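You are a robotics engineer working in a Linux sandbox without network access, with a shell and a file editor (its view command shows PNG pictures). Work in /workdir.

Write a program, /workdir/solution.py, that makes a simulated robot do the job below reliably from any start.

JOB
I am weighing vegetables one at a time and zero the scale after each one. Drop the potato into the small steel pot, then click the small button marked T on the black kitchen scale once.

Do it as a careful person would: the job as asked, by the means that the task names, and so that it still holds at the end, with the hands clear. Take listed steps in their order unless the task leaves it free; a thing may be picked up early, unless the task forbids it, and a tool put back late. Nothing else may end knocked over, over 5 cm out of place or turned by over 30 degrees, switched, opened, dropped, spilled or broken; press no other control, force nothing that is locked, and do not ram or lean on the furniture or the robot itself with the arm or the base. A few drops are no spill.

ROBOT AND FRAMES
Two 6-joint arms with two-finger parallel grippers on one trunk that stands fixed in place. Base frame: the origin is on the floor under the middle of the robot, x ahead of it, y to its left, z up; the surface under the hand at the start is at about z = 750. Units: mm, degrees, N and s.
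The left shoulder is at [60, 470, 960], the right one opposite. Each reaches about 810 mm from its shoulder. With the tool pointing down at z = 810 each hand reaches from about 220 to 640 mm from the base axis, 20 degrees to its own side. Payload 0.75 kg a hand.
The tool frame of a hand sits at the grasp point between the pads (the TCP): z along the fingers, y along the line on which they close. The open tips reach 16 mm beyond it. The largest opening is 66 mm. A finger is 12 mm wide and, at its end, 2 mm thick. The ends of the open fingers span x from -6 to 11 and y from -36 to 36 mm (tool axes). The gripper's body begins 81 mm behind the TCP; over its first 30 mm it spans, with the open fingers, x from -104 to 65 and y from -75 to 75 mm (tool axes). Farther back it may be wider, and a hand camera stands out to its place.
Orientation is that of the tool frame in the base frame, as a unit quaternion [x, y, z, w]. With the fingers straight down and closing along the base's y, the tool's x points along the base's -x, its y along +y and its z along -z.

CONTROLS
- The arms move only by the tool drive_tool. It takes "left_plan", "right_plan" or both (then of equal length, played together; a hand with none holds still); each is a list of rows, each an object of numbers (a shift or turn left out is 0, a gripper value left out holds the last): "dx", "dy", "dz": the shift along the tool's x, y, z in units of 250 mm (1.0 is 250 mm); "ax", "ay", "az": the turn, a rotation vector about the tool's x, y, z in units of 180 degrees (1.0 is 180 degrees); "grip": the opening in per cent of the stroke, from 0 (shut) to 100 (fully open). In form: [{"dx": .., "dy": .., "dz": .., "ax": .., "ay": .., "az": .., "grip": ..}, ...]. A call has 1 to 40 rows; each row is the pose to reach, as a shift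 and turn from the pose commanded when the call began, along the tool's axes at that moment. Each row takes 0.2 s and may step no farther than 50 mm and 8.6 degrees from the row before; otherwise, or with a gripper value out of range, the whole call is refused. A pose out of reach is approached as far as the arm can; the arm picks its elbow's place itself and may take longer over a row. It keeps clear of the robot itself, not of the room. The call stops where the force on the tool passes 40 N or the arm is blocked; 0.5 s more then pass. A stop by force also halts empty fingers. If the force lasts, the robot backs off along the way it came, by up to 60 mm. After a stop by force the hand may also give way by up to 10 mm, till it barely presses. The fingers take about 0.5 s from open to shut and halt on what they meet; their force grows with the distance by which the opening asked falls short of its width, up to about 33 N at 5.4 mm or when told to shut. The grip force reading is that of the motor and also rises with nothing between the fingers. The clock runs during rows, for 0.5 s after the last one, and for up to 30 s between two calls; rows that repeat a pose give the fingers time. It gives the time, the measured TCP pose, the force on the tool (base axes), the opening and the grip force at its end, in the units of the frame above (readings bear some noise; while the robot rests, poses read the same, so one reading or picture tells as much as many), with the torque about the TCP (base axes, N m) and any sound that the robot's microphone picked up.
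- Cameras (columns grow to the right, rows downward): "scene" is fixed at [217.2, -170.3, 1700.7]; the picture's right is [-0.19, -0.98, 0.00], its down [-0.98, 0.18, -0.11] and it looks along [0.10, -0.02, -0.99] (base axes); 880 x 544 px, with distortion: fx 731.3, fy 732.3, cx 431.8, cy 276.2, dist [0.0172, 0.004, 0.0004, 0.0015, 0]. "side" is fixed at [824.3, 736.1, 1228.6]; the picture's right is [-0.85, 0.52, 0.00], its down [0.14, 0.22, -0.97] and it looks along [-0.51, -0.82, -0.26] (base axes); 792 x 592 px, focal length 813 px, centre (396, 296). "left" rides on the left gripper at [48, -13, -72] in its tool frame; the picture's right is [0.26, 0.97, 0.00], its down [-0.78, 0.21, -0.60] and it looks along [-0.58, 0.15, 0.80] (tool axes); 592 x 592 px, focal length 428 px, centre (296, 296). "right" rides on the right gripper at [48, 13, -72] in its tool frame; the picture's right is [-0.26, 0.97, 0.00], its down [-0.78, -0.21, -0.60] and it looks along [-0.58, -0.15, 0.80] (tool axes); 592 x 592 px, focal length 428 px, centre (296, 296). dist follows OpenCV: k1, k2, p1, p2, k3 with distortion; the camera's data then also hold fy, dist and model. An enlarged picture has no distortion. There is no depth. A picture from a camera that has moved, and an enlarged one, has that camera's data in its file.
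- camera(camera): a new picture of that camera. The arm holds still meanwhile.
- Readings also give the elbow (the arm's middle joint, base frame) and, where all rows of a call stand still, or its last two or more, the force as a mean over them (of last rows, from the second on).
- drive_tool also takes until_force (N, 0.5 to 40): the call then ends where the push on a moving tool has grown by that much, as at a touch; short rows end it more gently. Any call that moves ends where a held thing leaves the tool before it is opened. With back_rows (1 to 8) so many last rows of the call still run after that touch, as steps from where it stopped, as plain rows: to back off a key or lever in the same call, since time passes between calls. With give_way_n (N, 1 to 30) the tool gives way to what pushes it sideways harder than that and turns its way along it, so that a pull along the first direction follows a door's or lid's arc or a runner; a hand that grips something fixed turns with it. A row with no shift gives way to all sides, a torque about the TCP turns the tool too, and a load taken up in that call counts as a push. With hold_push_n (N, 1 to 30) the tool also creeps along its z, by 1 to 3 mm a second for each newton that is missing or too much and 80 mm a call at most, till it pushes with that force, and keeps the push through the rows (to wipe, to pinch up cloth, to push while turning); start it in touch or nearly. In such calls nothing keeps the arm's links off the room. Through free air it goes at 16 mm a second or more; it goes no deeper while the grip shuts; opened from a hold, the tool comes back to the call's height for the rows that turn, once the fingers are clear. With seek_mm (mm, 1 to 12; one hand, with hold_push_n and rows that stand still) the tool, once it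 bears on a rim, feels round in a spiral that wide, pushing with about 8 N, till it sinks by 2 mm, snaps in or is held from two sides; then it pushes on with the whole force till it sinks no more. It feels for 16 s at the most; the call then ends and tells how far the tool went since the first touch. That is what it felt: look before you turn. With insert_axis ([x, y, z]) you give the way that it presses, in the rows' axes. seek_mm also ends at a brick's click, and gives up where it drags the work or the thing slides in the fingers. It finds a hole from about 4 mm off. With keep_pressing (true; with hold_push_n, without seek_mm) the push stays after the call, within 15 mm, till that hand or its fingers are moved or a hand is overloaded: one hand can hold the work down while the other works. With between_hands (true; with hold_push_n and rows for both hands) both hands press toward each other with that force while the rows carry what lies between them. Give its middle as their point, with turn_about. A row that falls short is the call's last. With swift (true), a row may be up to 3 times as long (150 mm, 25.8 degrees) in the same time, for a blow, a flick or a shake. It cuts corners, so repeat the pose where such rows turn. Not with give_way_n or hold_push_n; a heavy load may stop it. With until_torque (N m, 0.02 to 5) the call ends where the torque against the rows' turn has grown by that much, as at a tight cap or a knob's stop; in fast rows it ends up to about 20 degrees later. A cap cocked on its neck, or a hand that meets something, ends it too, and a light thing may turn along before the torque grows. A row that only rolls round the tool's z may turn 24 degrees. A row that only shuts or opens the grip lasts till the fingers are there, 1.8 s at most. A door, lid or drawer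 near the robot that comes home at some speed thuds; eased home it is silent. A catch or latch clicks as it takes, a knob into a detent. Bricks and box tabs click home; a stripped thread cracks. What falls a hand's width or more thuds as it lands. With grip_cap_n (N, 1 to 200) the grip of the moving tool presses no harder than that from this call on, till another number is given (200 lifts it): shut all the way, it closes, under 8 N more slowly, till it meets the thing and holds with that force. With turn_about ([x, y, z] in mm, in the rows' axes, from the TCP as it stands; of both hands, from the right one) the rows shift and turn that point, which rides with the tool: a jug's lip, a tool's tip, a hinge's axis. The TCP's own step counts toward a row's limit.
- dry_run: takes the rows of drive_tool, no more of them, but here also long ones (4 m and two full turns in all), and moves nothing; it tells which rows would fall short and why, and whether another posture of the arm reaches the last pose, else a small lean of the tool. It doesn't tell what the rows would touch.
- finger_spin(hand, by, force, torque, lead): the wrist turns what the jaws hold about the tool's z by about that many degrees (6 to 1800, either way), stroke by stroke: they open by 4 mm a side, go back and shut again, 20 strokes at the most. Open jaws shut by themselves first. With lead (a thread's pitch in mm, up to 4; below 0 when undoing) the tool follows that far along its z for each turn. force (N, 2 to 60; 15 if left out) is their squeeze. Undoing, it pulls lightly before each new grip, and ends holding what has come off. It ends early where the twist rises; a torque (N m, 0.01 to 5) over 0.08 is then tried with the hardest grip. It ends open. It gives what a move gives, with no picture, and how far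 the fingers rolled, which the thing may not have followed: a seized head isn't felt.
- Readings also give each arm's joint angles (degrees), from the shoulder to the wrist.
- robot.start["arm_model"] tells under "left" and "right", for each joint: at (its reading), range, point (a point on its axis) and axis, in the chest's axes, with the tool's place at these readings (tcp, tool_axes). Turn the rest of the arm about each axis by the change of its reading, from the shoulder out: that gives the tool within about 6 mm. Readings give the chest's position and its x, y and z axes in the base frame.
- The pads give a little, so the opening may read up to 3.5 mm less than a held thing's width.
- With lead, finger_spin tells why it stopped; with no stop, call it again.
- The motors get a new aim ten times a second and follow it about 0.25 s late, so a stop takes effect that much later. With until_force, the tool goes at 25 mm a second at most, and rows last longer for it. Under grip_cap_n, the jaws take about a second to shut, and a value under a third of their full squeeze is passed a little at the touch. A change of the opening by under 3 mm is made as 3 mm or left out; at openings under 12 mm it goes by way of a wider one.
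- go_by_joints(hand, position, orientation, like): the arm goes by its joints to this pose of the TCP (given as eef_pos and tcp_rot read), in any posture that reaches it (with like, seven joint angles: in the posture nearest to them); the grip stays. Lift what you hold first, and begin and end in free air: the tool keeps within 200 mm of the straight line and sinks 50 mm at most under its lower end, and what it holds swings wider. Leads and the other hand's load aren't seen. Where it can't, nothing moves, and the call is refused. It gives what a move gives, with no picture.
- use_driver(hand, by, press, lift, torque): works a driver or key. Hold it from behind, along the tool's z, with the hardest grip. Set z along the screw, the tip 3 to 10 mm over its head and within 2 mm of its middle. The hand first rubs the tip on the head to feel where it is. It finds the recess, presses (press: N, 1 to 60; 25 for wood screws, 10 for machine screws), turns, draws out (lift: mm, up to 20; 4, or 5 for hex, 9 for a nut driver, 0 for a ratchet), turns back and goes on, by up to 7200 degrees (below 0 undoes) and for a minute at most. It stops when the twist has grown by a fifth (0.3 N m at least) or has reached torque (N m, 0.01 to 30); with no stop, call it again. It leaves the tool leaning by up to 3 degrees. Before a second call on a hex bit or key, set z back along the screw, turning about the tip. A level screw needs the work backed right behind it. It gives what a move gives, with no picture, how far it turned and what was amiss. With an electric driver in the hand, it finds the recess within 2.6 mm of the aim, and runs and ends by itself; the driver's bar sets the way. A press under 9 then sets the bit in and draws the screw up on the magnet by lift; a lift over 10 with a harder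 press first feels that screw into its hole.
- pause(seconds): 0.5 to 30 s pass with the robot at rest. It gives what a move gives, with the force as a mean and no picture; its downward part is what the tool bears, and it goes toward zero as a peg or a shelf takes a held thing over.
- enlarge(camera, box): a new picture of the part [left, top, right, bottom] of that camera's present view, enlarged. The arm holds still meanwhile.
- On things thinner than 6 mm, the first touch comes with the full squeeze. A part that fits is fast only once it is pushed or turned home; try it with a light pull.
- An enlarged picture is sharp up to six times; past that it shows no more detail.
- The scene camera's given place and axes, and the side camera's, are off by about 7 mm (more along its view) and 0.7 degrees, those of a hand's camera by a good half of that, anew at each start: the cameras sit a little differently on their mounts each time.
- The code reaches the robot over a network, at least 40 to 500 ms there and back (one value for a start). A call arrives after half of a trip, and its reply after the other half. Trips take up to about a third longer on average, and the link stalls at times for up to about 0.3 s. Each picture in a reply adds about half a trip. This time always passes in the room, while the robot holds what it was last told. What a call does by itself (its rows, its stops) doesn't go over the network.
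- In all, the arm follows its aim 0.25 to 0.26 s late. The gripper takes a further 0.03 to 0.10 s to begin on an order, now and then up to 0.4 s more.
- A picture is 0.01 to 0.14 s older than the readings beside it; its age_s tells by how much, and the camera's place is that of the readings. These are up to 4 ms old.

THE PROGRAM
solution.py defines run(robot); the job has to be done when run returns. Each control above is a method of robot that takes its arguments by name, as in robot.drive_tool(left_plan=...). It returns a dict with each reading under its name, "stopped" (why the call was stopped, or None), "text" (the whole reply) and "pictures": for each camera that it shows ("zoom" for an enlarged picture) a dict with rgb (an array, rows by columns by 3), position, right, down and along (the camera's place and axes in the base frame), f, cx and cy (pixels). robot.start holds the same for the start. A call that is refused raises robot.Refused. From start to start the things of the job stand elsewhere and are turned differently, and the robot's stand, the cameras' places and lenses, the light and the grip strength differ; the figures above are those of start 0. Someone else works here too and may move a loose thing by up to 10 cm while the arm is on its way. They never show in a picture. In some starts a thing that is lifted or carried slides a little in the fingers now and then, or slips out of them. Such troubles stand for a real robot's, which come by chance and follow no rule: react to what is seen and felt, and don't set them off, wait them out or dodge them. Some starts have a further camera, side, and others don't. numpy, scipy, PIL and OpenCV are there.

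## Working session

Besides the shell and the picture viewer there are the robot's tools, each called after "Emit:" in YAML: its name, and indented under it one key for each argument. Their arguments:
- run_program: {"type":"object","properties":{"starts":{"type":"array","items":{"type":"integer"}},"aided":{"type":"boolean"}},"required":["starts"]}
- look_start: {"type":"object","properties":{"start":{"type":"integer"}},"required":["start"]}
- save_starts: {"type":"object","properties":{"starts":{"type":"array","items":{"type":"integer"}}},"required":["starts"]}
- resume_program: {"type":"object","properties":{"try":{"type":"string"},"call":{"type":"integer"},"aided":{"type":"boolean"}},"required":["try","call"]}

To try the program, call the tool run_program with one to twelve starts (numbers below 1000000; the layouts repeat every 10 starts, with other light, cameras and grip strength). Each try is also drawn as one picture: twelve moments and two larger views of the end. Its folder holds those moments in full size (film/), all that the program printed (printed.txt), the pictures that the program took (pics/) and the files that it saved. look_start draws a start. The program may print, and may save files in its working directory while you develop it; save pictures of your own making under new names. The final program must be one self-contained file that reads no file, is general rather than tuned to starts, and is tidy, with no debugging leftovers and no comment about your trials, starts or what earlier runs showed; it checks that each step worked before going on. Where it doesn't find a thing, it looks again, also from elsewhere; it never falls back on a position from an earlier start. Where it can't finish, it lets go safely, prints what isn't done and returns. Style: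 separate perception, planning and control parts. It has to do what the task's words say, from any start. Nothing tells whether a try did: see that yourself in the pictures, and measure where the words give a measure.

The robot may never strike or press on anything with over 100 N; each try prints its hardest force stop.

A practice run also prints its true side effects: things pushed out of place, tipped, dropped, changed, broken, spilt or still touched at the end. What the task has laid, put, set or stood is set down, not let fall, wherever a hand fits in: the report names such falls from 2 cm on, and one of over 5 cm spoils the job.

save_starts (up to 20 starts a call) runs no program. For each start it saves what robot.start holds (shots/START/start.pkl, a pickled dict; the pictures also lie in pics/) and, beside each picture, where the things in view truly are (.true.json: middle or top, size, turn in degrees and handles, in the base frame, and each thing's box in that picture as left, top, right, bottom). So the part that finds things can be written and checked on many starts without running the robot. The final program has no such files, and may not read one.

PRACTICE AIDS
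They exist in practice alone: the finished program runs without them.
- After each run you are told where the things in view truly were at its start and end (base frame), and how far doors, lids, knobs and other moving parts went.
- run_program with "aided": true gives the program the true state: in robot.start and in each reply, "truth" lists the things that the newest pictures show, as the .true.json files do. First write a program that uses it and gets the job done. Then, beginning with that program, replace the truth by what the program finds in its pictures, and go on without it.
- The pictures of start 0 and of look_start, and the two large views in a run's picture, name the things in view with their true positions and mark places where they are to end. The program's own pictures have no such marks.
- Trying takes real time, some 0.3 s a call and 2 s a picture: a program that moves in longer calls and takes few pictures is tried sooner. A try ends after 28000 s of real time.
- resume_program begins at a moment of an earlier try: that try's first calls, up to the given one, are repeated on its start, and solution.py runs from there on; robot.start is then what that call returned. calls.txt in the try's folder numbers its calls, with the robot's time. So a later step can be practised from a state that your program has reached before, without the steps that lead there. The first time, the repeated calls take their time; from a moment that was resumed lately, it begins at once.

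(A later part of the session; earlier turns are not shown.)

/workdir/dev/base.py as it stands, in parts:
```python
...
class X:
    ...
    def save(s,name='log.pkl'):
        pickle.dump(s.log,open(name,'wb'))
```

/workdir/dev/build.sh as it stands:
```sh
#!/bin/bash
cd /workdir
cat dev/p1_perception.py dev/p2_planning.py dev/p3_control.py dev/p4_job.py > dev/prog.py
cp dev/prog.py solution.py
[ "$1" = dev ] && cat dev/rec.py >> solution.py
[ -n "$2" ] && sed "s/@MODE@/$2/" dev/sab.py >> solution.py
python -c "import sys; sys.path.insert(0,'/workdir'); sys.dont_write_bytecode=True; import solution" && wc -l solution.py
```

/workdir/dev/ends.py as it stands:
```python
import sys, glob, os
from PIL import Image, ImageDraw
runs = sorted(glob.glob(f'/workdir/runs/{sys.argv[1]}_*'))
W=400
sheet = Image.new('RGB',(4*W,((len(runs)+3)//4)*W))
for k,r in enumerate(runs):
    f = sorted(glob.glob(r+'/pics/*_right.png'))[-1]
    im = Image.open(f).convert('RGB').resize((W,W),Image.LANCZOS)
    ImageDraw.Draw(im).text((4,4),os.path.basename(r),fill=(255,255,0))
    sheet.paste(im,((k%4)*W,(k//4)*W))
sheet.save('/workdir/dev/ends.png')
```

View /workdir/dev/ends.png

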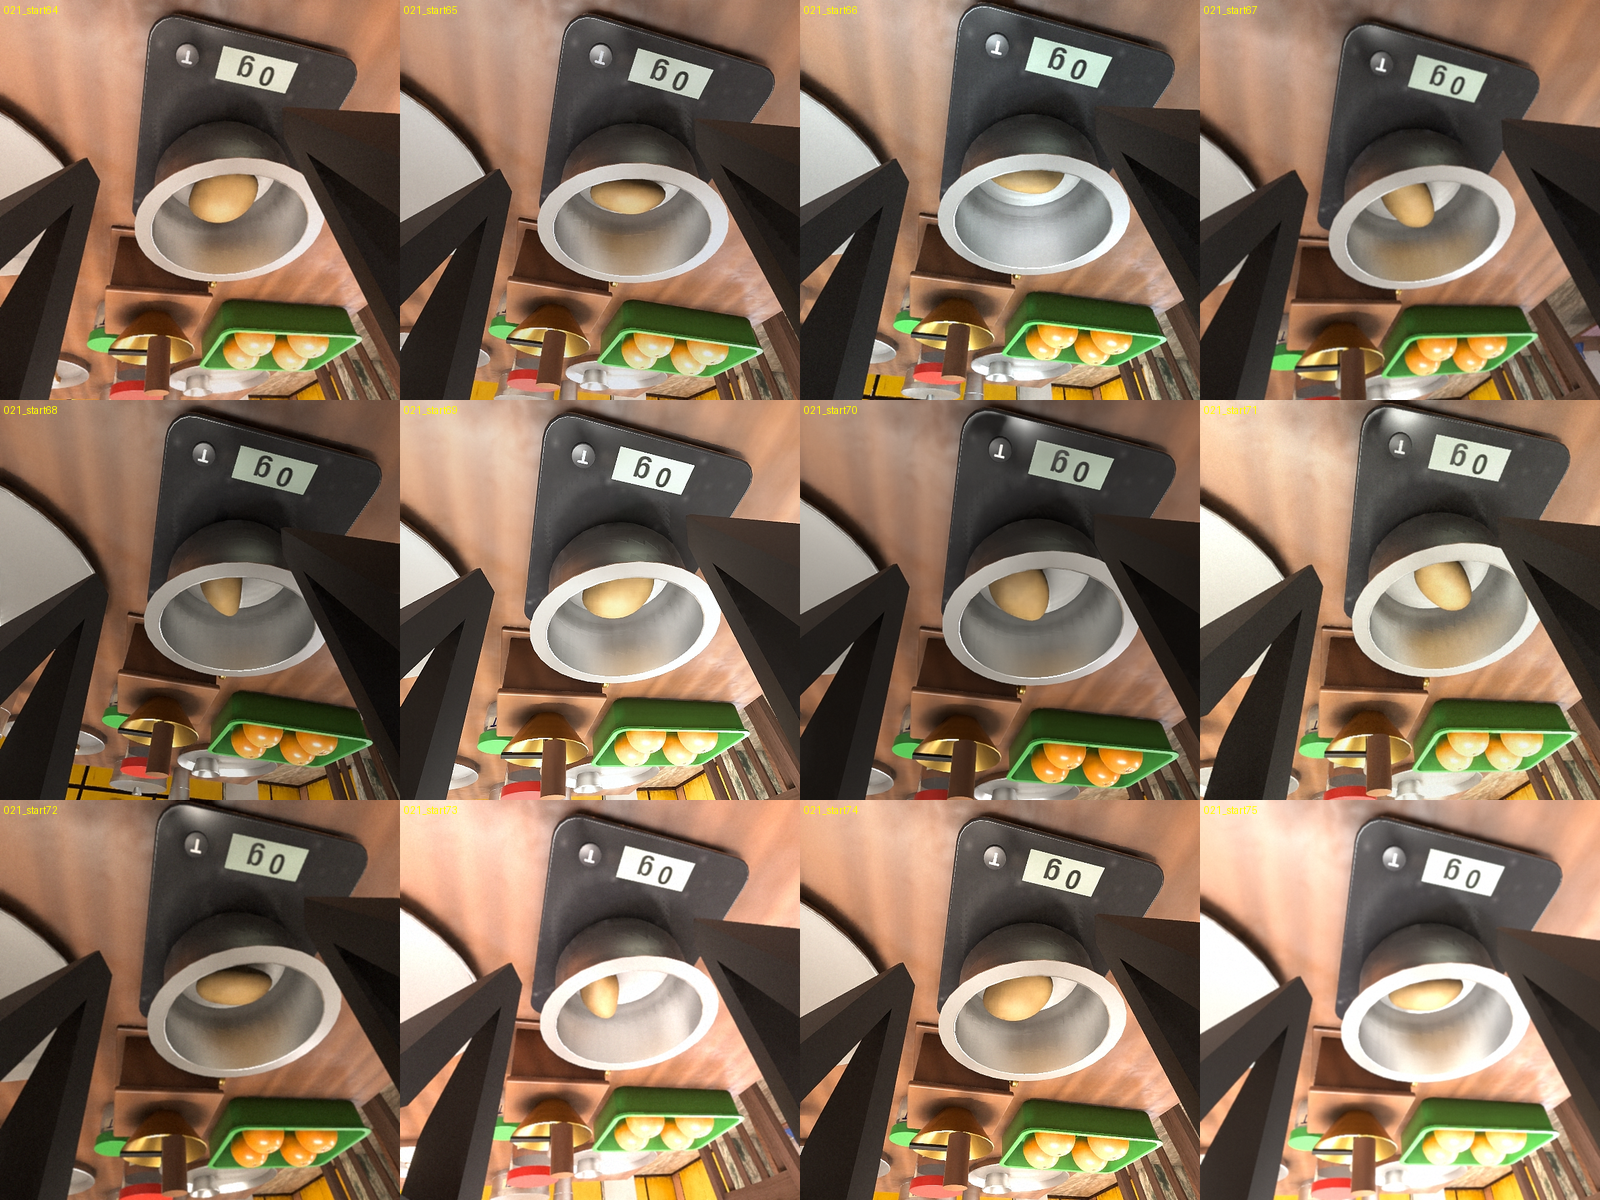

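```bash
cd /workdir && cat dev/rec.py | head -60; grep -h -o 'heard=.*' runs/017_*/log.txt | sort | uniq -c | sort -rn | head; for d in runs/021_*; do echo -n "$(basename $d): "; tail -7 $d/calls.txt | awk '{printf "%s ", $4}'; echo; done; cmp solution.py runs/021_start64/solution.py && echo same
```

```text
# ---- development recorder
import pickle as _pk, time as _tm, traceback as _tb
_run = run
class _Rec:
    def __init__(s, r):
        s.r = r; s.start = r.start; s.Refused = r.Refused; s.log = [("start", {}, r.start)]
    def __getattr__(s, n):
        def f(**kw):
            rep = getattr(s.r, n)(**kw)
            keep = {k: v for k, v in rep.items() if k != "text"}
            s.log.append((n, kw, keep))
            if n == "drive_tool":
                h = "left" if "left_plan" in kw else "right"
                print(f"  [{len(s.log)-1}] t={rep['time_s']} {h} rows={len(kw[h+'_plan'])} pos={rep[h+'_eef_pos']} F={rep[h+'_wrist_force']} open={rep[h+'_opening']} heard={rep.get('heard')} stop={rep['stopped']}")
            else:
                print(f"  [{len(s.log)-1}] {n} {kw}")
            return rep
        return f
def _wrap(name, show):
    g = globals()[name]
    def f(*a, **k):
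        t = _tm.process_time(); r = g(*a, **k); print(f"    {name}: {show(r)} ({_tm.process_time()-t:.1f}s)"); return r
    globals()[name] = f
def _sp(p):
    if p is None: return None
    if isinstance(p, Pose): return f"{np.round(p.position,1)} yaw {p.yaw:.1f}"
    return np.round(p, 1)
def _st(r):
    p, c = r
    return None if p is None else f"{np.round(p.position,1)} yaw {(p.yaw+360)%360-180:.0f} lean {lean_of(p.rotation):.0f} roll {np.degrees(np.arcsin(p.rotation[2,1])):.0f} cost {c:.1f}"
for _n in ("find_pot", "find_scale", "find_scale_case", "find_potato", "find_mill"): _wrap(_n, _sp)
for _n in ("plan_grasp", "plan_release", "plan_press", "plan_set_down", "plan_push"): _wrap(_n, _st)
for _n in ("shows_potato_in_pot", "display_reads_zero"): _wrap(_n, str)
_wrap("find_mount_error", lambda r: (np.round(r[0], 1), round(r[1], 2)))
_wrap("plan_route", len)
_mv = Arm.move
def _move(s, goal, *a, **k):
    _mv(s, goal, *a, **k); print("    err", np.round(s.pose.position - goal.position, 1), np.round(turn_between(goal.rotation, s.pose.rotation), 1))
Arm.move = _move
def run(robot):
    r = _Rec(robot)
    import builtins, io, contextlib
    buf = io.StringIO()
    try:
        with contextlib.redirect_stdout(buf): _run(r)
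    except Exception: _tb.print_exc(); raise
    finally:
        _pk.dump(r.log, open("rec.pkl", "wb")); open("log.txt", "w").write(buf.getvalue())
        print("\n".join(l[:150] for l in buf.getvalue().splitlines() if not l.startswith(" ") or "stop=st" in l))
    397 heard=None stop=None
     12 heard=click stop=None
021_start64: drive_tool drive_tool drive_tool drive_tool drive_tool camera drive_tool 
021_start65: camera drive_tool drive_tool drive_tool drive_tool camera drive_tool 
021_start66: camera drive_tool drive_tool drive_tool drive_tool camera drive_tool 
021_start67: camera drive_tool drive_tool drive_tool drive_tool camera drive_tool 
021_start68: camera drive_tool drive_tool drive_tool drive_tool camera drive_tool 
021_start69: camera drive_tool drive_tool drive_tool drive_tool camera drive_tool 
021_start70: camera drive_tool drive_tool drive_tool drive_tool camera drive_tool 
021_start71: camera drive_tool drive_tool drive_tool drive_tool camera drive_tool 
021_start72: camera drive_tool drive_tool drive_tool drive_tool camera drive_tool 
021_start73: camera drive_tool drive_tool drive_tool drive_tool camera drive_tool 
021_start74: camera drive_tool drive_tool drive_tool drive_tool camera drive_tool 
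021_start75: camera drive_tool drive_tool drive_tool drive_tool camera drive_tool 
same
```

Emit:
run_program:
  starts: [1200,3411,5622,7833,10044,21255,32466,43677,54888,66099,77302,88517]
  aided: false

```text
start 1200: the program ran to its end; ended at 72 s after 44 calls; force stops 0; side effects: none; picture: runs/022_start1200/film.png
truly, at the start (base frame, mm): potato middle [404.0, -23.0, 772.0], turned -169.0 degrees; small steel pot middle [438.0, -160.0, 808.0], turned -90.0 degrees; kitchen scale tare button middle [334.0, -215.0, 769.0], slid to -0.0 (shut 0.0, open 2.0); spice mill crank middle [566.0, -200.0, 909.0], turned to 0.0 degrees (shut 0.0, open 360.0); kitchen scale middle [420.0, -160.0, 759.0], turned -90.0 degrees; steel plate middle [530.0, -440.0, 762.0], turned 102.0 degrees; steel bowl middle [580.0, -490.0, 773.0], turned 157.0 degrees; box spice mill middle [630.0, -200.0, 816.0], turned 180.0 degrees
truly, at the end (base frame, mm): potato middle [439.0, -178.0, 795.0], turned -155.0 degrees; small steel pot middle [438.0, -160.0, 808.0], turned -90.0 degrees; kitchen scale tare button middle [334.0, -215.0, 769.0], slid to -0.0 (shut 0.0, open 2.0); spice mill crank middle [566.0, -200.0, 909.0], turned to 0.0 degrees (shut 0.0, open 360.0); steel plate middle [530.0, -440.0, 762.0], turned 102.0 degrees; kitchen scale middle [420.0, -160.0, 759.0], turned -90.0 degrees; steel bowl middle [580.0, -490.0, 773.0], turned 157.0 degrees; box spice mill middle [630.0, -200.0, 816.0], turned 180.0 degrees
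truly, parts that move: kitchen scale tare button slides from 0 (shut) to 2 (open) mm: -0 at the start, -0 to -0 on the way, -0 at the end; spice mill crank turns from 0 (shut) to 360 (open) degrees: 0 at the start, 0 to 0 on the way, 0 at the end; spice mill drawer slides from 0 (shut) to 70 (open) mm: 0 at the start, 0 to 0 on the way, 0 at the end
Done: the potato is in the pot and the T button was clicked once.

start 3411: the program ran to its end; ended at 96 s after 52 calls; force stops 0; side effects: none; picture: runs/022_start3411/film.png
truly, at the start (base frame, mm): potato middle [278.0, 43.0, 772.0], turned 5.0 degrees; small steel pot middle [388.0, -110.0, 808.0], turned -90.0 degrees; kitchen scale tare button middle [284.0, -165.0, 769.0], slid to -0.0 (shut 0.0, open 2.0); spice mill crank middle [516.0, -150.0, 909.0], turned to 0.0 degrees (shut 0.0, open 360.0); kitchen scale middle [370.0, -110.0, 759.0], turned -90.0 degrees; box spice mill middle [580.0, -150.0, 816.0], turned 180.0 degrees; spice mill drawer middle [580.0, -128.0, 774.0], slid to 0.0 (shut 0.0, open 70.0)
truly, at the end (base frame, mm): potato middle [390.0, -109.0, 794.0], turned 23.0 degrees; small steel pot middle [388.0, -110.0, 808.0], turned -90.0 degrees; kitchen scale tare button middle [284.0, -165.0, 769.0], slid to -0.0 (shut 0.0, open 2.0); spice mill crank middle [516.0, -150.0, 909.0], turned to 0.0 degrees (shut 0.0, open 360.0); steel plate middle [480.0, -390.0, 762.0], turned 102.0 degrees; steel bowl middle [530.0, -440.0, 773.0], turned 157.0 degrees; kitchen scale middle [370.0, -110.0, 759.0], turned -90.0 degrees; box spice mill middle [580.0, -150.0, 816.0], turned 180.0 degrees; spice mill drawer middle [580.0, -128.0, 774.0], slid to 0.0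 (shut 0.0, open 70.0)
truly, parts that move: kitchen scale tare button slides from 0 (shut) to 2 (open) mm: -0 at the start, -0 to -0 on the way, -0 at the end; spice mill crank turns from 0 (shut) to 360 (open) degrees: 0 at the start, 0 to 0 on the way, 0 at the end; spice mill drawer slides from 0 (shut) to 70 (open) mm: 0 at the start, 0 to 0 on the way, 0 at the end
Looking again: the potato is off its expected place.
Done: the potato is in the pot and the T button was clicked once.

start 5622: the program ran to its end; ended at 123 s after 68 calls; force stops 0; side effects: none; picture: runs/022_start5622/film.png
truly, at the start (base frame, mm): potato middle [467.0, 41.0, 772.0], turned 88.0 degrees; small steel pot middle [388.0, -110.0, 808.0], turned -90.0 degrees; kitchen scale tare button middle [284.0, -165.0, 769.0], slid to -0.0 (shut 0.0, open 2.0); spice mill crank middle [516.0, -150.0, 909.0], turned to 0.0 degrees (shut 0.0, open 360.0); kitchen scale middle [370.0, -110.0, 759.0], turned -90.0 degrees; spice mill drawer middle [580.0, -128.0, 774.0], slid to 0.0 (shut 0.0, open 70.0); box spice mill middle [580.0, -150.0, 816.0], turned 180.0 degrees
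truly, at the end (base frame, mm): potato middle [393.0, -110.0, 794.0], turned 89.0 degrees; small steel pot middle [388.0, -110.0, 808.0], turned -90.0 degrees; kitchen scale tare button middle [284.0, -165.0, 769.0], slid to -0.0 (shut 0.0, open 2.0); spice mill crank middle [516.0, -150.0, 909.0], turned to 0.0 degrees (shut 0.0, open 360.0); steel plate middle [480.0, -390.0, 762.0], turned 102.0 degrees; steel bowl middle [530.0, -440.0, 773.0], turned 157.0 degrees; kitchen scale middle [370.0, -110.0, 759.0], turned -90.0 degrees; box spice mill middle [580.0, -150.0, 816.0], turned 180.0 degrees
truly, parts that move: kitchen scale tare button slides from 0 (shut) to 2 (open) mm: -0 at the start, -0 to -0 on the way, -0 at the end; spice mill crank turns from 0 (shut) to 360 (open) degrees: 0 at the start, 0 to 0 on the way, 0 at the end; spice mill drawer slides from 0 (shut) to 70 (open) mm: 0 at the start, 0 to 0 on the way, 0 at the end
Done: the potato is in the pot and the T button was clicked once.

start 7833: the program ran to its end; ended at 78 s after 42 calls; force stops 0; side effects: none; picture: runs/022_start7833/film.png
truly, at the start (base frame, mm): potato middle [378.0, 33.0, 772.0], turned 15.0 degrees; small steel pot middle [388.0, -110.0, 808.0], turned -90.0 degrees; kitchen scale tare button middle [284.0, -165.0, 769.0], slid to -0.0 (shut 0.0, open 2.0); spice mill crank middle [516.0, -150.0, 909.0], turned to 0.0 degrees (shut 0.0, open 360.0); kitchen scale middle [370.0, -110.0, 759.0], turned -90.0 degrees; box spice mill middle [580.0, -150.0, 816.0], turned 180.0 degrees; steel plate middle [480.0, -390.0, 762.0], turned 102.0 degrees; spice mill drawer middle [580.0, -128.0, 774.0], slid to 0.0 (shut 0.0, open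 70.0); steel bowl middle [530.0, -440.0, 773.0], turned 157.0 degrees
truly, at the end (base frame, mm): potato middle [384.0, -114.0, 794.0], turned 29.0 degrees; small steel pot middle [388.0, -110.0, 808.0], turned -90.0 degrees; kitchen scale tare button middle [284.0, -165.0, 769.0], slid to -0.0 (shut 0.0, open 2.0); spice mill crank middle [516.0, -150.0, 909.0], turned to 0.0 degrees (shut 0.0, open 360.0); steel plate middle [480.0, -390.0, 762.0], turned 102.0 degrees; steel bowl middle [530.0, -440.0, 773.0], turned 157.0 degrees; kitchen scale middle [370.0, -110.0, 759.0], turned -90.0 degrees; box spice mill middle [580.0, -150.0, 816.0], turned 180.0 degrees
truly, parts that move: kitchen scale tare button slides from 0 (shut) to 2 (open) mm: -0 at the start, -0 to -0 on the way, -0 at the end; spice mill crank turns from 0 (shut) to 360 (open) degrees: 0 at the start, 0 to 0 on the way, 0 at the end; spice mill drawer slides from 0 (shut) to 70 (open) mm: 0 at the start, 0 to 0 on the way, 0 at the end
Done: the potato is in the pot and the T button was clicked once.

start 10044: the program ran to its end; ended at 161 s after 84 calls; force stops 0; side effects: none; picture: runs/022_start10044/film.png
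truly, at the start (base frame, mm): potato middle [369.0, 92.0, 772.0], turned -73.0 degrees; small steel pot middle [438.0, -60.0, 808.0], turned -90.0 degrees; kitchen scale tare button middle [334.0, -115.0, 769.0], slid to -0.0 (shut 0.0, open 2.0); spice mill crank middle [566.0, -100.0, 909.0], turned to 0.0 degrees (shut 0.0, open 360.0); kitchen scale middle [420.0, -60.0, 759.0], turned -90.0 degrees; steel plate middle [530.0, -340.0, 762.0], turned 102.0 degrees; box spice mill middle [630.0, -100.0, 816.0], turned 180.0 degrees; spice mill drawer middle [630.0, -78.0, 774.0], slid to 0.0 (shut 0.0, open 70.0)
truly, at the end (base frame, mm): potato middle [457.0, -53.0, 795.0], turned -60.0 degrees; small steel pot middle [438.0, -60.0, 808.0], turned -90.0 degrees; kitchen scale tare button middle [334.0, -115.0, 769.0], slid to -0.0 (shut 0.0, open 2.0); steel plate middle [530.0, -340.0, 762.0], turned 102.0 degrees; steel bowl middle [580.0, -390.0, 773.0], turned 157.0 degrees; spice mill crank middle [566.0, -100.0, 909.0], turned to 0.0 degrees (shut 0.0, open 360.0); kitchen scale middle [420.0, -60.0, 759.0], turned -90.0 degrees
truly, parts that move: kitchen scale tare button slides from 0 (shut) to 2 (open) mm: -0 at the start, -0 to -0 on the way, -0 at the end; spice mill crank turns from 0 (shut) to 360 (open) degrees: 0 at the start, 0 to 0 on the way, 0 at the end; spice mill drawer slides from 0 (shut) to 70 (open) mm: 0 at the start, 0 to 0 on the way, 0 at the end
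Looking again: the potato is off its expected place.
Looking again: the potato is off its expected place.
Done: the potato is in the pot and the T button was clicked once.

start 21255: the program ran to its end; ended at 66 s after 40 calls; force stops 0; side effects: none; picture: runs/022_start21255/film.png
truly, at the start (base frame, mm): potato middle [568.0, -3.0, 772.0], turned 173.0 degrees; small steel pot middle [488.0, -160.0, 808.0], turned -90.0 degrees; kitchen scale tare button middle [384.0, -215.0, 769.0], slid to -0.0 (shut 0.0, open 2.0); spice mill crank middle [616.0, -200.0, 909.0], turned to 0.0 degrees (shut 0.0, open 360.0); kitchen scale middle [470.0, -160.0, 759.0], turned -90.0 degrees; steel plate middle [580.0, -440.0, 762.0], turned 102.0 degrees; box spice mill middle [680.0, -200.0, 816.0], turned 180.0 degrees
truly, at the end (base frame, mm): potato middle [491.0, -154.0, 798.0], turned 171.0 degrees; small steel pot middle [488.0, -160.0, 808.0], turned -90.0 degrees; kitchen scale tare button middle [384.0, -215.0, 769.0], slid to -0.0 (shut 0.0, open 2.0); spice mill crank middle [616.0, -200.0, 909.0], turned to 0.0 degrees (shut 0.0, open 360.0); kitchen scale middle [470.0, -160.0, 759.0], turned -90.0 degrees; steel plate middle [580.0, -440.0, 762.0], turned 102.0 degrees; steel bowl middle [630.0, -490.0, 773.0], turned 157.0 degrees
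truly, parts that move: kitchen scale tare button slides from 0 (shut) to 2 (open) mm: -0 at the start, -0 to -0 on the way, -0 at the end; spice mill crank turns from 0 (shut) to 360 (open) degrees: 0 at the start, 0 to 0 on the way, 0 at the end; spice mill drawer slides from 0 (shut) to 70 (open) mm: 0 at the start, 0 to 0 on the way, 0 at the end
Done: the potato is in the pot and the T button was clicked once.

start 32466: the program ran to its end; ended at 80 s after 48 calls; force stops 0; side effects: none; picture: runs/022_start32466/film.png
truly, at the start (base frame, mm): potato middle [341.0, 42.0, 772.0], turned -93.0 degrees; small steel pot middle [438.0, -110.0, 808.0], turned -90.0 degrees; kitchen scale tare button middle [334.0, -165.0, 769.0], slid to -0.0 (shut 0.0, open 2.0); spice mill crank middle [566.0, -150.0, 909.0], turned to 0.0 degrees (shut 0.0, open 360.0); kitchen scale middle [420.0, -110.0, 759.0], turned -90.0 degrees; steel plate middle [530.0, -390.0, 762.0], turned 102.0 degrees; steel bowl middle [580.0, -440.0, 773.0], turned 157.0 degrees; box spice mill middle [630.0, -150.0, 816.0], turned 180.0 degrees; spice mill drawer middle [630.0, -128.0, 774.0], slid to 0.0 (shut 0.0, open 70.0)
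truly, at the end (base frame, mm): potato middle [439.0, -111.0, 794.0], turned -95.0 degrees; small steel pot middle [438.0, -110.0, 808.0], turned -90.0 degrees; kitchen scale tare button middle [334.0, -165.0, 769.0], slid to -0.0 (shut 0.0, open 2.0); steel plate middle [530.0, -390.0, 762.0], turned 102.0 degrees; spice mill crank middle [566.0, -150.0, 909.0], turned to 0.0 degrees (shut 0.0, open 360.0); steel bowl middle [580.0, -440.0, 773.0], turned 157.0 degrees; kitchen scale middle [420.0, -110.0, 759.0], turned -90.0 degrees
truly, parts that move: kitchen scale tare button slides from 0 (shut) to 2 (open) mm: -0 at the start, -0 to -0 on the way, -0 at the end; spice mill crank turns from 0 (shut) to 360 (open) degrees: 0 at the start, 0 to 0 on the way, 0 at the end; spice mill drawer slides from 0 (shut) to 70 (open) mm: 0 at the start, 0 to 0 on the way, 0 at the end
Looking again: the potato is off its expected place.
Done: the potato is in the pot and the T button was clicked once.

start 43677: the program ran to its end; ended at 122 s after 70 calls; force stops 0; side effects: none; picture: runs/022_start43677/film.png
truly, at the start (base frame, mm): potato middle [488.0, 56.0, 772.0], turned 8.0 degrees; small steel pot middle [438.0, -110.0, 808.0], turned -90.0 degrees; kitchen scale tare button middle [334.0, -165.0, 769.0], slid to -0.0 (shut 0.0, open 2.0); spice mill crank middle [566.0, -150.0, 909.0], turned to 0.0 degrees (shut 0.0, open 360.0); kitchen scale middle [420.0, -110.0, 759.0], turned -90.0 degrees; steel plate middle [530.0, -390.0, 762.0], turned 102.0 degrees; box spice mill middle [630.0, -150.0, 816.0], turned 180.0 degrees; spice mill drawer middle [630.0, -128.0, 774.0], slid to 0.0 (shut 0.0, open 70.0); steel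 bowl middle [580.0, -440.0, 773.0], turned 157.0 degrees
truly, at the end (base frame, mm): potato middle [444.0, -113.0, 794.0], turned 18.0 degrees; small steel pot middle [439.0, -110.0, 808.0], turned -90.0 degrees; kitchen scale tare button middle [334.0, -165.0, 769.0], slid to -0.0 (shut 0.0, open 2.0); spice mill crank middle [566.0, -150.0, 909.0], turned to 0.0 degrees (shut 0.0, open 360.0); steel plate middle [530.0, -390.0, 762.0], turned 102.0 degrees; steel bowl middle [580.0, -440.0, 773.0], turned 157.0 degrees; kitchen scale middle [420.0, -110.0, 759.0], turned -90.0 degrees
truly, parts that move: kitchen scale tare button slides from 0 (shut) to 2 (open) mm: -0 at the start, -0 to -0 on the way, -0 at the end; spice mill crank turns from 0 (shut) to 360 (open) degrees: 0 at the start, 0 to 0 on the way, 0 at the end; spice mill drawer slides from 0 (shut) to 70 (open) mm: 0 at the start, 0 to 0 on the way, 0 at the end
Looking again: the potato is off its expected place.
Done: the potato is in the pot and the T button was clicked once.

start 54888: the program ran to its end; ended at 158 s after 59 calls; force stops 0; side effects: none; picture: runs/022_start54888/film.png
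truly, at the start (base frame, mm): potato middle [433.0, -23.0, 772.0], turned 12.0 degrees; small steel pot middle [438.0, -160.0, 808.0], turned -90.0 degrees; kitchen scale tare button middle [334.0, -215.0, 769.0], slid to -0.0 (shut 0.0, open 2.0); kitchen scale middle [420.0, -160.0, 759.0], turned -90.0 degrees; spice mill crank middle [566.0, -200.0, 909.0], turned to 0.0 degrees (shut 0.0, open 360.0); steel plate middle [530.0, -440.0, 762.0], turned 102.0 degrees
truly, at the end (base frame, mm): potato middle [438.0, -170.0, 795.0], turned 11.0 degrees; small steel pot middle [438.0, -159.0, 808.0], turned -90.0 degrees; kitchen scale tare button middle [334.0, -215.0, 769.0], slid to -0.0 (shut 0.0, open 2.0); spice mill crank middle [566.0, -200.0, 909.0], turned to 0.0 degrees (shut 0.0, open 360.0); steel plate middle [530.0, -440.0, 762.0], turned 102.0 degrees; kitchen scale middle [420.0, -160.0, 759.0], turned -90.0 degrees; steel bowl middle [580.0, -490.0, 773.0], turned 157.0 degrees; box spice mill middle [630.0, -200.0, 816.0], turned 180.0 degrees
truly, parts that move: kitchen scale tare button slides from 0 (shut) to 2 (open) mm: -0 at the start, -0 to -0 on the way, -0 at the end; spice mill crank turns from 0 (shut) to 360 (open) degrees: 0 at the start, 0 to 0 on the way, 0 at the end; spice mill drawer slides from 0 (shut) to 70 (open) mm: 0 at the start, 0 to 0 on the way, 0 at the end
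Looking again: the potato is off its expected place.
Done: the potato is in the pot and the T button was clicked once.

start 66099: the program ran to its end; ended at 84 s after 46 calls; force stops 0; side effects: none; picture: runs/022_start66099/film.png
truly, at the start (base frame, mm): potato middle [298.0, 37.0, 772.0], turned -68.0 degrees; small steel pot middle [438.0, -110.0, 808.0], turned -90.0 degrees; kitchen scale tare button middle [334.0, -165.0, 769.0], slid to -0.0 (shut 0.0, open 2.0); kitchen scale middle [420.0, -110.0, 759.0], turned -90.0 degrees; spice mill crank middle [566.0, -150.0, 909.0], turned to 0.0 degrees (shut 0.0, open 360.0); box spice mill middle [630.0, -150.0, 816.0], turned 180.0 degrees; spice mill drawer middle [630.0, -128.0, 774.0], slid to 0.0 (shut 0.0, open 70.0)
truly, at the end (base frame, mm): potato middle [437.0, -110.0, 794.0], turned -79.0 degrees; small steel pot middle [438.0, -110.0, 808.0], turned -90.0 degrees; kitchen scale tare button middle [334.0, -165.0, 769.0], slid to -0.0 (shut 0.0, open 2.0); steel plate middle [530.0, -390.0, 762.0], turned 102.0 degrees; spice mill crank middle [566.0, -150.0, 909.0], turned to 0.0 degrees (shut 0.0, open 360.0); steel bowl middle [580.0, -440.0, 773.0], turned 157.0 degrees; kitchen scale middle [420.0, -110.0, 759.0], turned -90.0 degrees
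truly, parts that move: kitchen scale tare button slides from 0 (shut) to 2 (open) mm: -0 at the start, -0 to -0 on the way, -0 at the end; spice mill crank turns from 0 (shut) to 360 (open) degrees: 0 at the start, 0 to 0 on the way, 0 at the end; spice mill drawer slides from 0 (shut) to 70 (open) mm: 0 at the start, 0 to 0 on the way, 0 at the end
Looking again: the potato is off its expected place.
Done: the potato is in the pot and the T button was clicked once.

start 77302: the program ran to its end; ended at 160 s after 80 calls; force stops 0; side effects: none; picture: runs/022_start77302/film.png
truly, at the start (base frame, mm): potato middle [467.0, 41.0, 772.0], turned 88.0 degrees; small steel pot middle [388.0, -110.0, 808.0], turned -90.0 degrees; kitchen scale tare button middle [284.0, -165.0, 769.0], slid to -0.0 (shut 0.0, open 2.0); spice mill crank middle [516.0, -150.0, 909.0], turned to 0.0 degrees (shut 0.0, open 360.0); kitchen scale middle [370.0, -110.0, 759.0], turned -90.0 degrees; steel plate middle [480.0, -390.0, 762.0], turned 102.0 degrees; box spice mill middle [580.0, -150.0, 816.0], turned 180.0 degrees; spice mill drawer middle [580.0, -128.0, 774.0], slid to 0.0 (shut 0.0, open 70.0); steel bowl middle [530.0, -440.0, 773.0], turned 157.0 degrees
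truly, at the end (base frame, mm): potato middle [391.0, -110.0, 794.0], turned 90.0 degrees; small steel pot middle [388.0, -110.0, 808.0], turned -90.0 degrees; kitchen scale tare button middle [284.0, -165.0, 769.0], slid to -0.0 (shut 0.0, open 2.0); spice mill crank middle [516.0, -150.0, 909.0], turned to 0.0 degrees (shut 0.0, open 360.0); steel plate middle [480.0, -390.0, 762.0], turned 102.0 degrees; steel bowl middle [530.0, -440.0, 773.0], turned 157.0 degrees; kitchen scale middle [370.0, -110.0, 759.0], turned -90.0 degrees; box spice mill middle [580.0, -150.0, 816.0], turned 180.0 degrees
truly, parts that move: kitchen scale tare button slides from 0 (shut) to 2 (open) mm: -0 at the start, -0 to -0 on the way, -0 at the end; spice mill crank turns from 0 (shut) to 360 (open) degrees: 0 at the start, 0 to 0 on the way, 0 at the end; spice mill drawer slides from 0 (shut) to 70 (open) mm: 0 at the start, 0 to 0 on the way, 0 at the end
Looking again: the potato is off its expected place.
Looking again: the potato is off its expected place.
Done: the potato is in the pot and the T button was clicked once.

start 88517: the program ran to its end; ended at 130 s after 78 calls; force stops 0; side effects: none; picture: runs/022_start88517/film.png
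truly, at the start (base frame, mm): potato middle [488.0, 56.0, 772.0], turned 8.0 degrees; small steel pot middle [438.0, -110.0, 808.0], turned -90.0 degrees; kitchen scale tare button middle [334.0, -165.0, 769.0], slid to -0.0 (shut 0.0, open 2.0); spice mill crank middle [566.0, -150.0, 909.0], turned to 0.0 degrees (shut 0.0, open 360.0); kitchen scale middle [420.0, -110.0, 759.0], turned -90.0 degrees; box spice mill middle [630.0, -150.0, 816.0], turned 180.0 degrees; steel plate middle [530.0, -390.0, 762.0], turned 102.0 degrees; spice mill drawer middle [630.0, -128.0, 774.0], slid to 0.0 (shut 0.0, open 70.0); steel bowl middle [580.0, -440.0, 773.0], turned 157.0 degrees
truly, at the end (base frame, mm): potato middle [424.0, -109.0, 795.0], turned 106.0 degrees; small steel pot middle [438.0, -110.0, 808.0], turned -90.0 degrees; kitchen scale tare button middle [334.0, -165.0, 769.0], slid to -0.0 (shut 0.0, open 2.0); steel plate middle [530.0, -390.0, 762.0], turned 102.0 degrees; spice mill crank middle [566.0, -150.0, 909.0], turned to 0.0 degrees (shut 0.0, open 360.0); steel bowl middle [580.0, -440.0, 773.0], turned 157.0 degrees; kitchen scale middle [420.0, -110.0, 759.0], turned -90.0 degrees
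truly, parts that move: kitchen scale tare button slides from 0 (shut) to 2 (open) mm: -0 at the start, -0 to -0 on the way, -0 at the end; spice mill crank turns from 0 (shut) to 360 (open) degrees: 0 at the start, 0 to 0 on the way, 0 at the end; spice mill drawer slides from 0 (shut) to 70 (open) mm: 0 at the start, 0 to 0 on the way, 0 at the end
Looking again: the potato is off its expected place.
Done: the potato is in the pot and the T button was clicked once.
```

```bash
cd /workdir && python dev/ends.py 022 && cmp solution.py runs/022_start1200/solution.py && echo same && cat runs/022_start54888/calls.txt | awk '{printf "%s:%s ", $2, substr($4,1,3)}'
```

```text
same
4.7:dri 7.4:dri 7.8:cam 17.2:dri 19.2:dri 19.6:cam 27.6:dri 29.1:dri 29.6:cam 39.1:dri 40.9:dri 41.4:cam 50.3:dri 51.8:dri 52.2:cam 60.9:dri 62.4:dri 62.9:cam 71.8:dri 79.3:dri 81.7:dri 82.1:cam 85.1:dri 85.5:cam 89.8:dri 90.2:cam 91.2:cam 93.7:dri 94.1:cam 95.0:cam 97.4:dri 97.8:cam 101.0:dri 104.6:dri 108.0:dri 108.3:cam 110.4:dri 110.8:cam 114.3:dri 115.8:dri 117.6:dri 120.3:dri 122.0:dri 122.4:cam 130.6:dri 132.7:dri 133.1:cam 136.7:dri 137.1:cam 141.0:dri 143.0:dri 143.4:cam 144.2:cam 146.5:dri 149.2:dri 152.2:dri 154.1:dri 154.5:cam 158.1:dri 
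```

View /workdir/dev/ends.png

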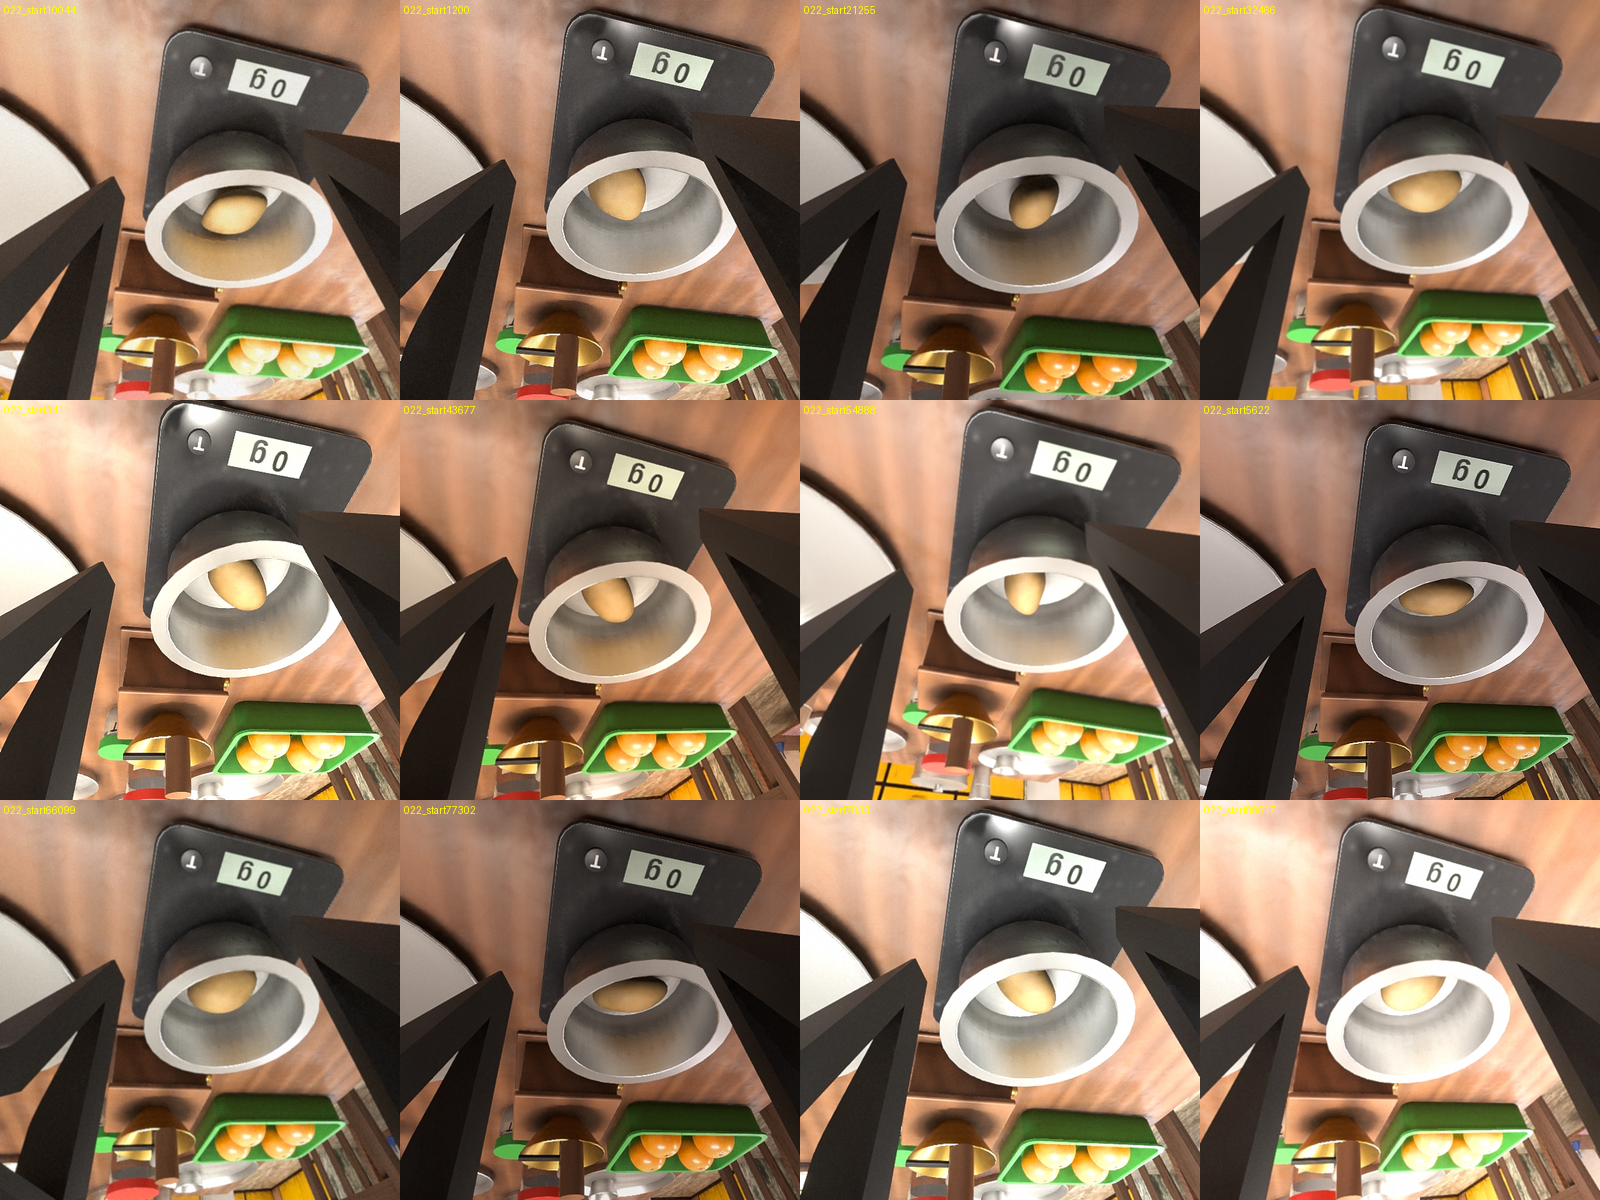

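View /workdir/runs/022_start21255/film.png

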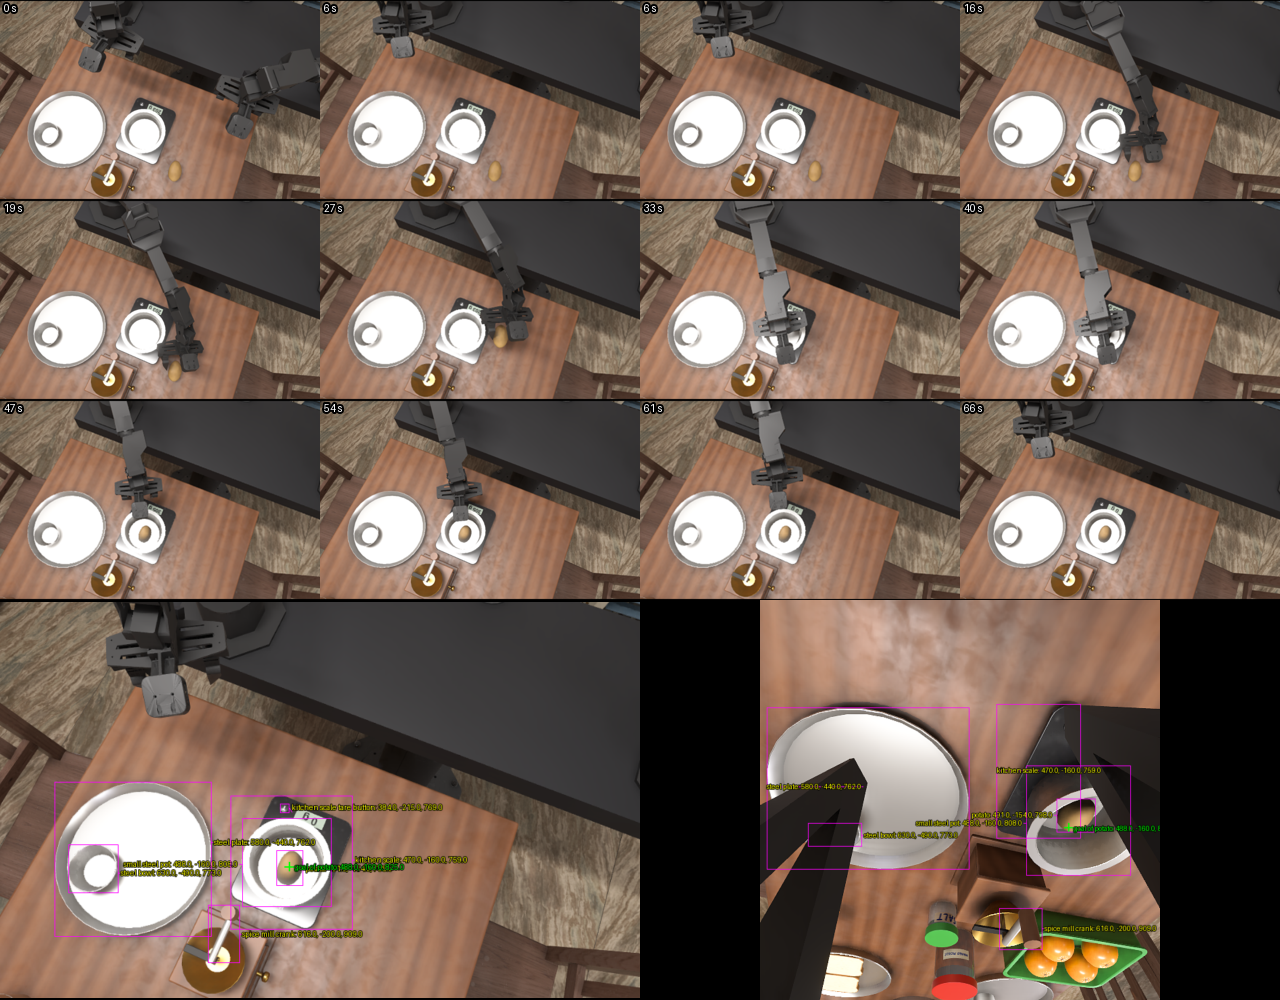

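```bash
cd /workdir && ls runs/022_start54888/pics | head -40; cat dev/base.py | head -40; cat runs/022_start54888/pics/$(ls runs/022_start54888/pics | grep scene.json | tail -1)
```

```text
000_left.json
000_left.png
000_right.json
000_right.png
000_scene.json
000_scene.png
000_side.json
000_side.png
004_scene.json
004_scene.png
008_right.json
008_right.png
012_scene.json
012_scene.png
016_right.json
016_right.png
020_right.json
020_right.png
024_right.json
024_right.png
030_right.json
030_right.png
033_right.json
033_right.png
035_right.json
035_right.png
037_scene.json
037_scene.png
039_right.json
039_right.png
040_scene.json
040_scene.png
042_right.json
042_right.png
048_right.json
048_right.png
050_right.json
050_right.png
058_right.json
058_right.png
import numpy as np, pickle, cv2
from scipy.spatial.transform import Rotation as Rot
DOWN=np.array([[-1.,0,0],[0,1,0],[0,0,-1]])
def ori(yaw,pitch=0,roll=0):
    return Rot.from_euler('z',yaw,degrees=True).as_matrix()@DOWN@Rot.from_euler('YX',[pitch,roll],degrees=True).as_matrix()
class X:
    def __init__(s,robot):
        s.r=robot; s.last=dict(robot.start); s.log=[]
    def note(s,tag,rep):
        s.last.update(rep); s.log.append((tag,rep)); return rep
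    def pose(s,h):
        return np.array(s.last[h+'_eef_pos']),Rot.from_quat(s.last[h+'_tcp_rot']).as_matrix()
    def rows(s,h,p,R,step=30,astep=7,grip=None,hold=1):
        p0,R0=s.pose(h)
        d=R0.T@(np.array(p)-p0); w=Rot.from_matrix(R0.T@R).as_rotvec(degrees=True)
        n=int(max(1,np.ceil(np.linalg.norm(d)/step),np.ceil(np.linalg.norm(w)/astep)))
        out=[]
        for k in list(range(1,n+1))+[n]*hold:
            a=d*k/n/250; b=w*k/n/180
            row=dict(dx=a[0],dy=a[1],dz=a[2],ax=b[0],ay=b[1],az=b[2])
            row={k:float(v) for k,v in row.items()}
            if grip is not None: row['grip']=grip
            out.append(row)
        return out
    def move(s,h,p,R,tag='move',step=30,grip=None,hold=1,**kw):
        rep=s.r.drive_tool(**{h+'_plan':s.rows(h,p,R,step=step,grip=grip,hold=hold)},**kw)
        s.note(tag,rep); p1,R1=s.pose(h)
        print(tag,h,'t',rep['time_s'],'err',np.round(p1-p,1),np.round(Rot.from_matrix(R1@R.T).as_rotvec(degrees=True),1),'F',rep[h+'_wrist_force'],'open',rep[h+'_opening'],rep[h+'_grasp_force'],'stop',rep['stopped'],list(rep['pictures']))
        return rep
    def cam(s,c,tag='cam'):
        return s.note(tag,s.r.camera(camera=c))
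    def save(s,name='log.pkl'):
        pickle.dump(s.log,open(name,'wb'))
{"position": [59.0, -228.0, 1629.1], "right": [0.5212, -0.8534, 0.0], "down": [-0.7852, -0.4796, -0.3918], "along": [0.3344, 0.2042, -0.9201], "f": 731.5, "cx": 431.8, "cy": 276.2, "fy": 732.4, "dist": [0.0172, 0.004, 0.0004, 0.0015, 0], "model": "radial", "age_s": 0.109}
```

```bash
cd /workdir && python - <<'EOF'
from PIL import Image
d='runs/022_start54888/pics/'
s=Image.new('RGB',(1480,544+296),0)
s.paste(Image.open(d+'004_scene.png'),(0,0))
s.paste(Image.open(d+'008_right.png').resize((544,544)),(890,0))
import glob
for k,f in enumerate(['012_scene','016_right','020_right','024_right']):
    im=Image.open(d+f+'.png'); im=im.resize((int(im.width*296/im.height),296)); s.paste(im,([0,490,790,1090][k],544))
s.save('dev/v.png')
EOF
cat runs/022_start54888/calls.txt | head -24
```

```text
1 4.7 s drive_tool
2 7.4 s drive_tool
3 7.8 s camera
4 17.2 s drive_tool
5 19.2 s drive_tool
6 19.6 s camera
7 27.6 s drive_tool
8 29.1 s drive_tool
9 29.6 s camera
10 39.1 s drive_tool
11 40.9 s drive_tool
12 41.4 s camera
13 50.3 s drive_tool
14 51.8 s drive_tool
15 52.2 s camera
16 60.9 s drive_tool
17 62.4 s drive_tool
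18 62.9 s camera
19 71.8 s drive_tool
20 79.3 s drive_tool
21 81.7 s drive_tool
22 82.1 s camera
23 85.1 s drive_tool
24 85.5 s camera
```

View /workdir/dev/v.png

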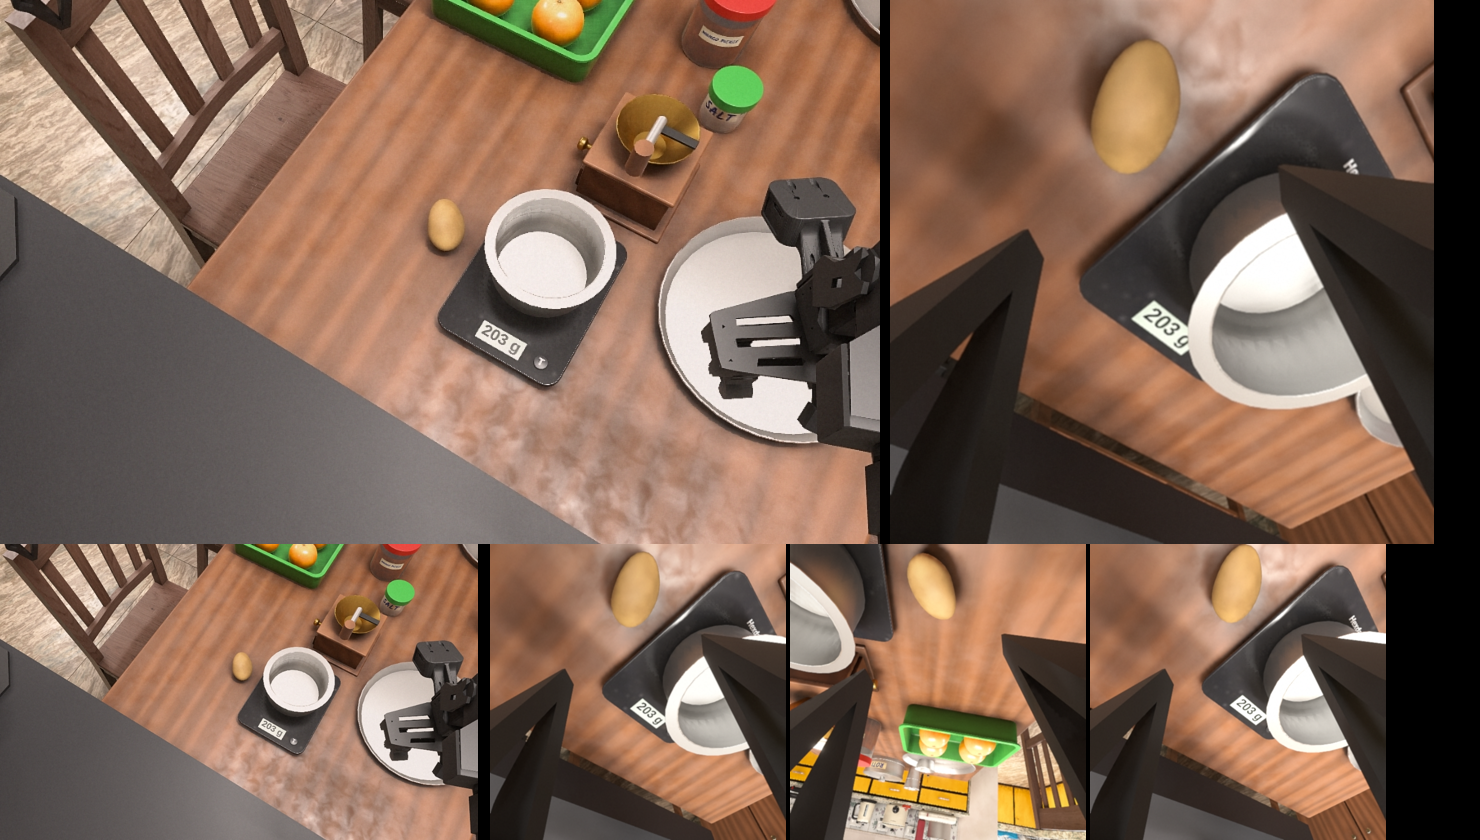

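```bash
cd /workdir && cp solution.py dev/final_run021_022.txt && dev/build.sh dev && cat dev/L.sh
```

```text
1544 solution.py
#!/bin/bash
grep -v "plan_route\|camera_shift\|mount_error\|^    err\|find_mill" /workdir/runs/$1/log.txt | cut -c1-170 | sed 's/heard=None stop=None//; s/ ([0-9.]*s)//'
```

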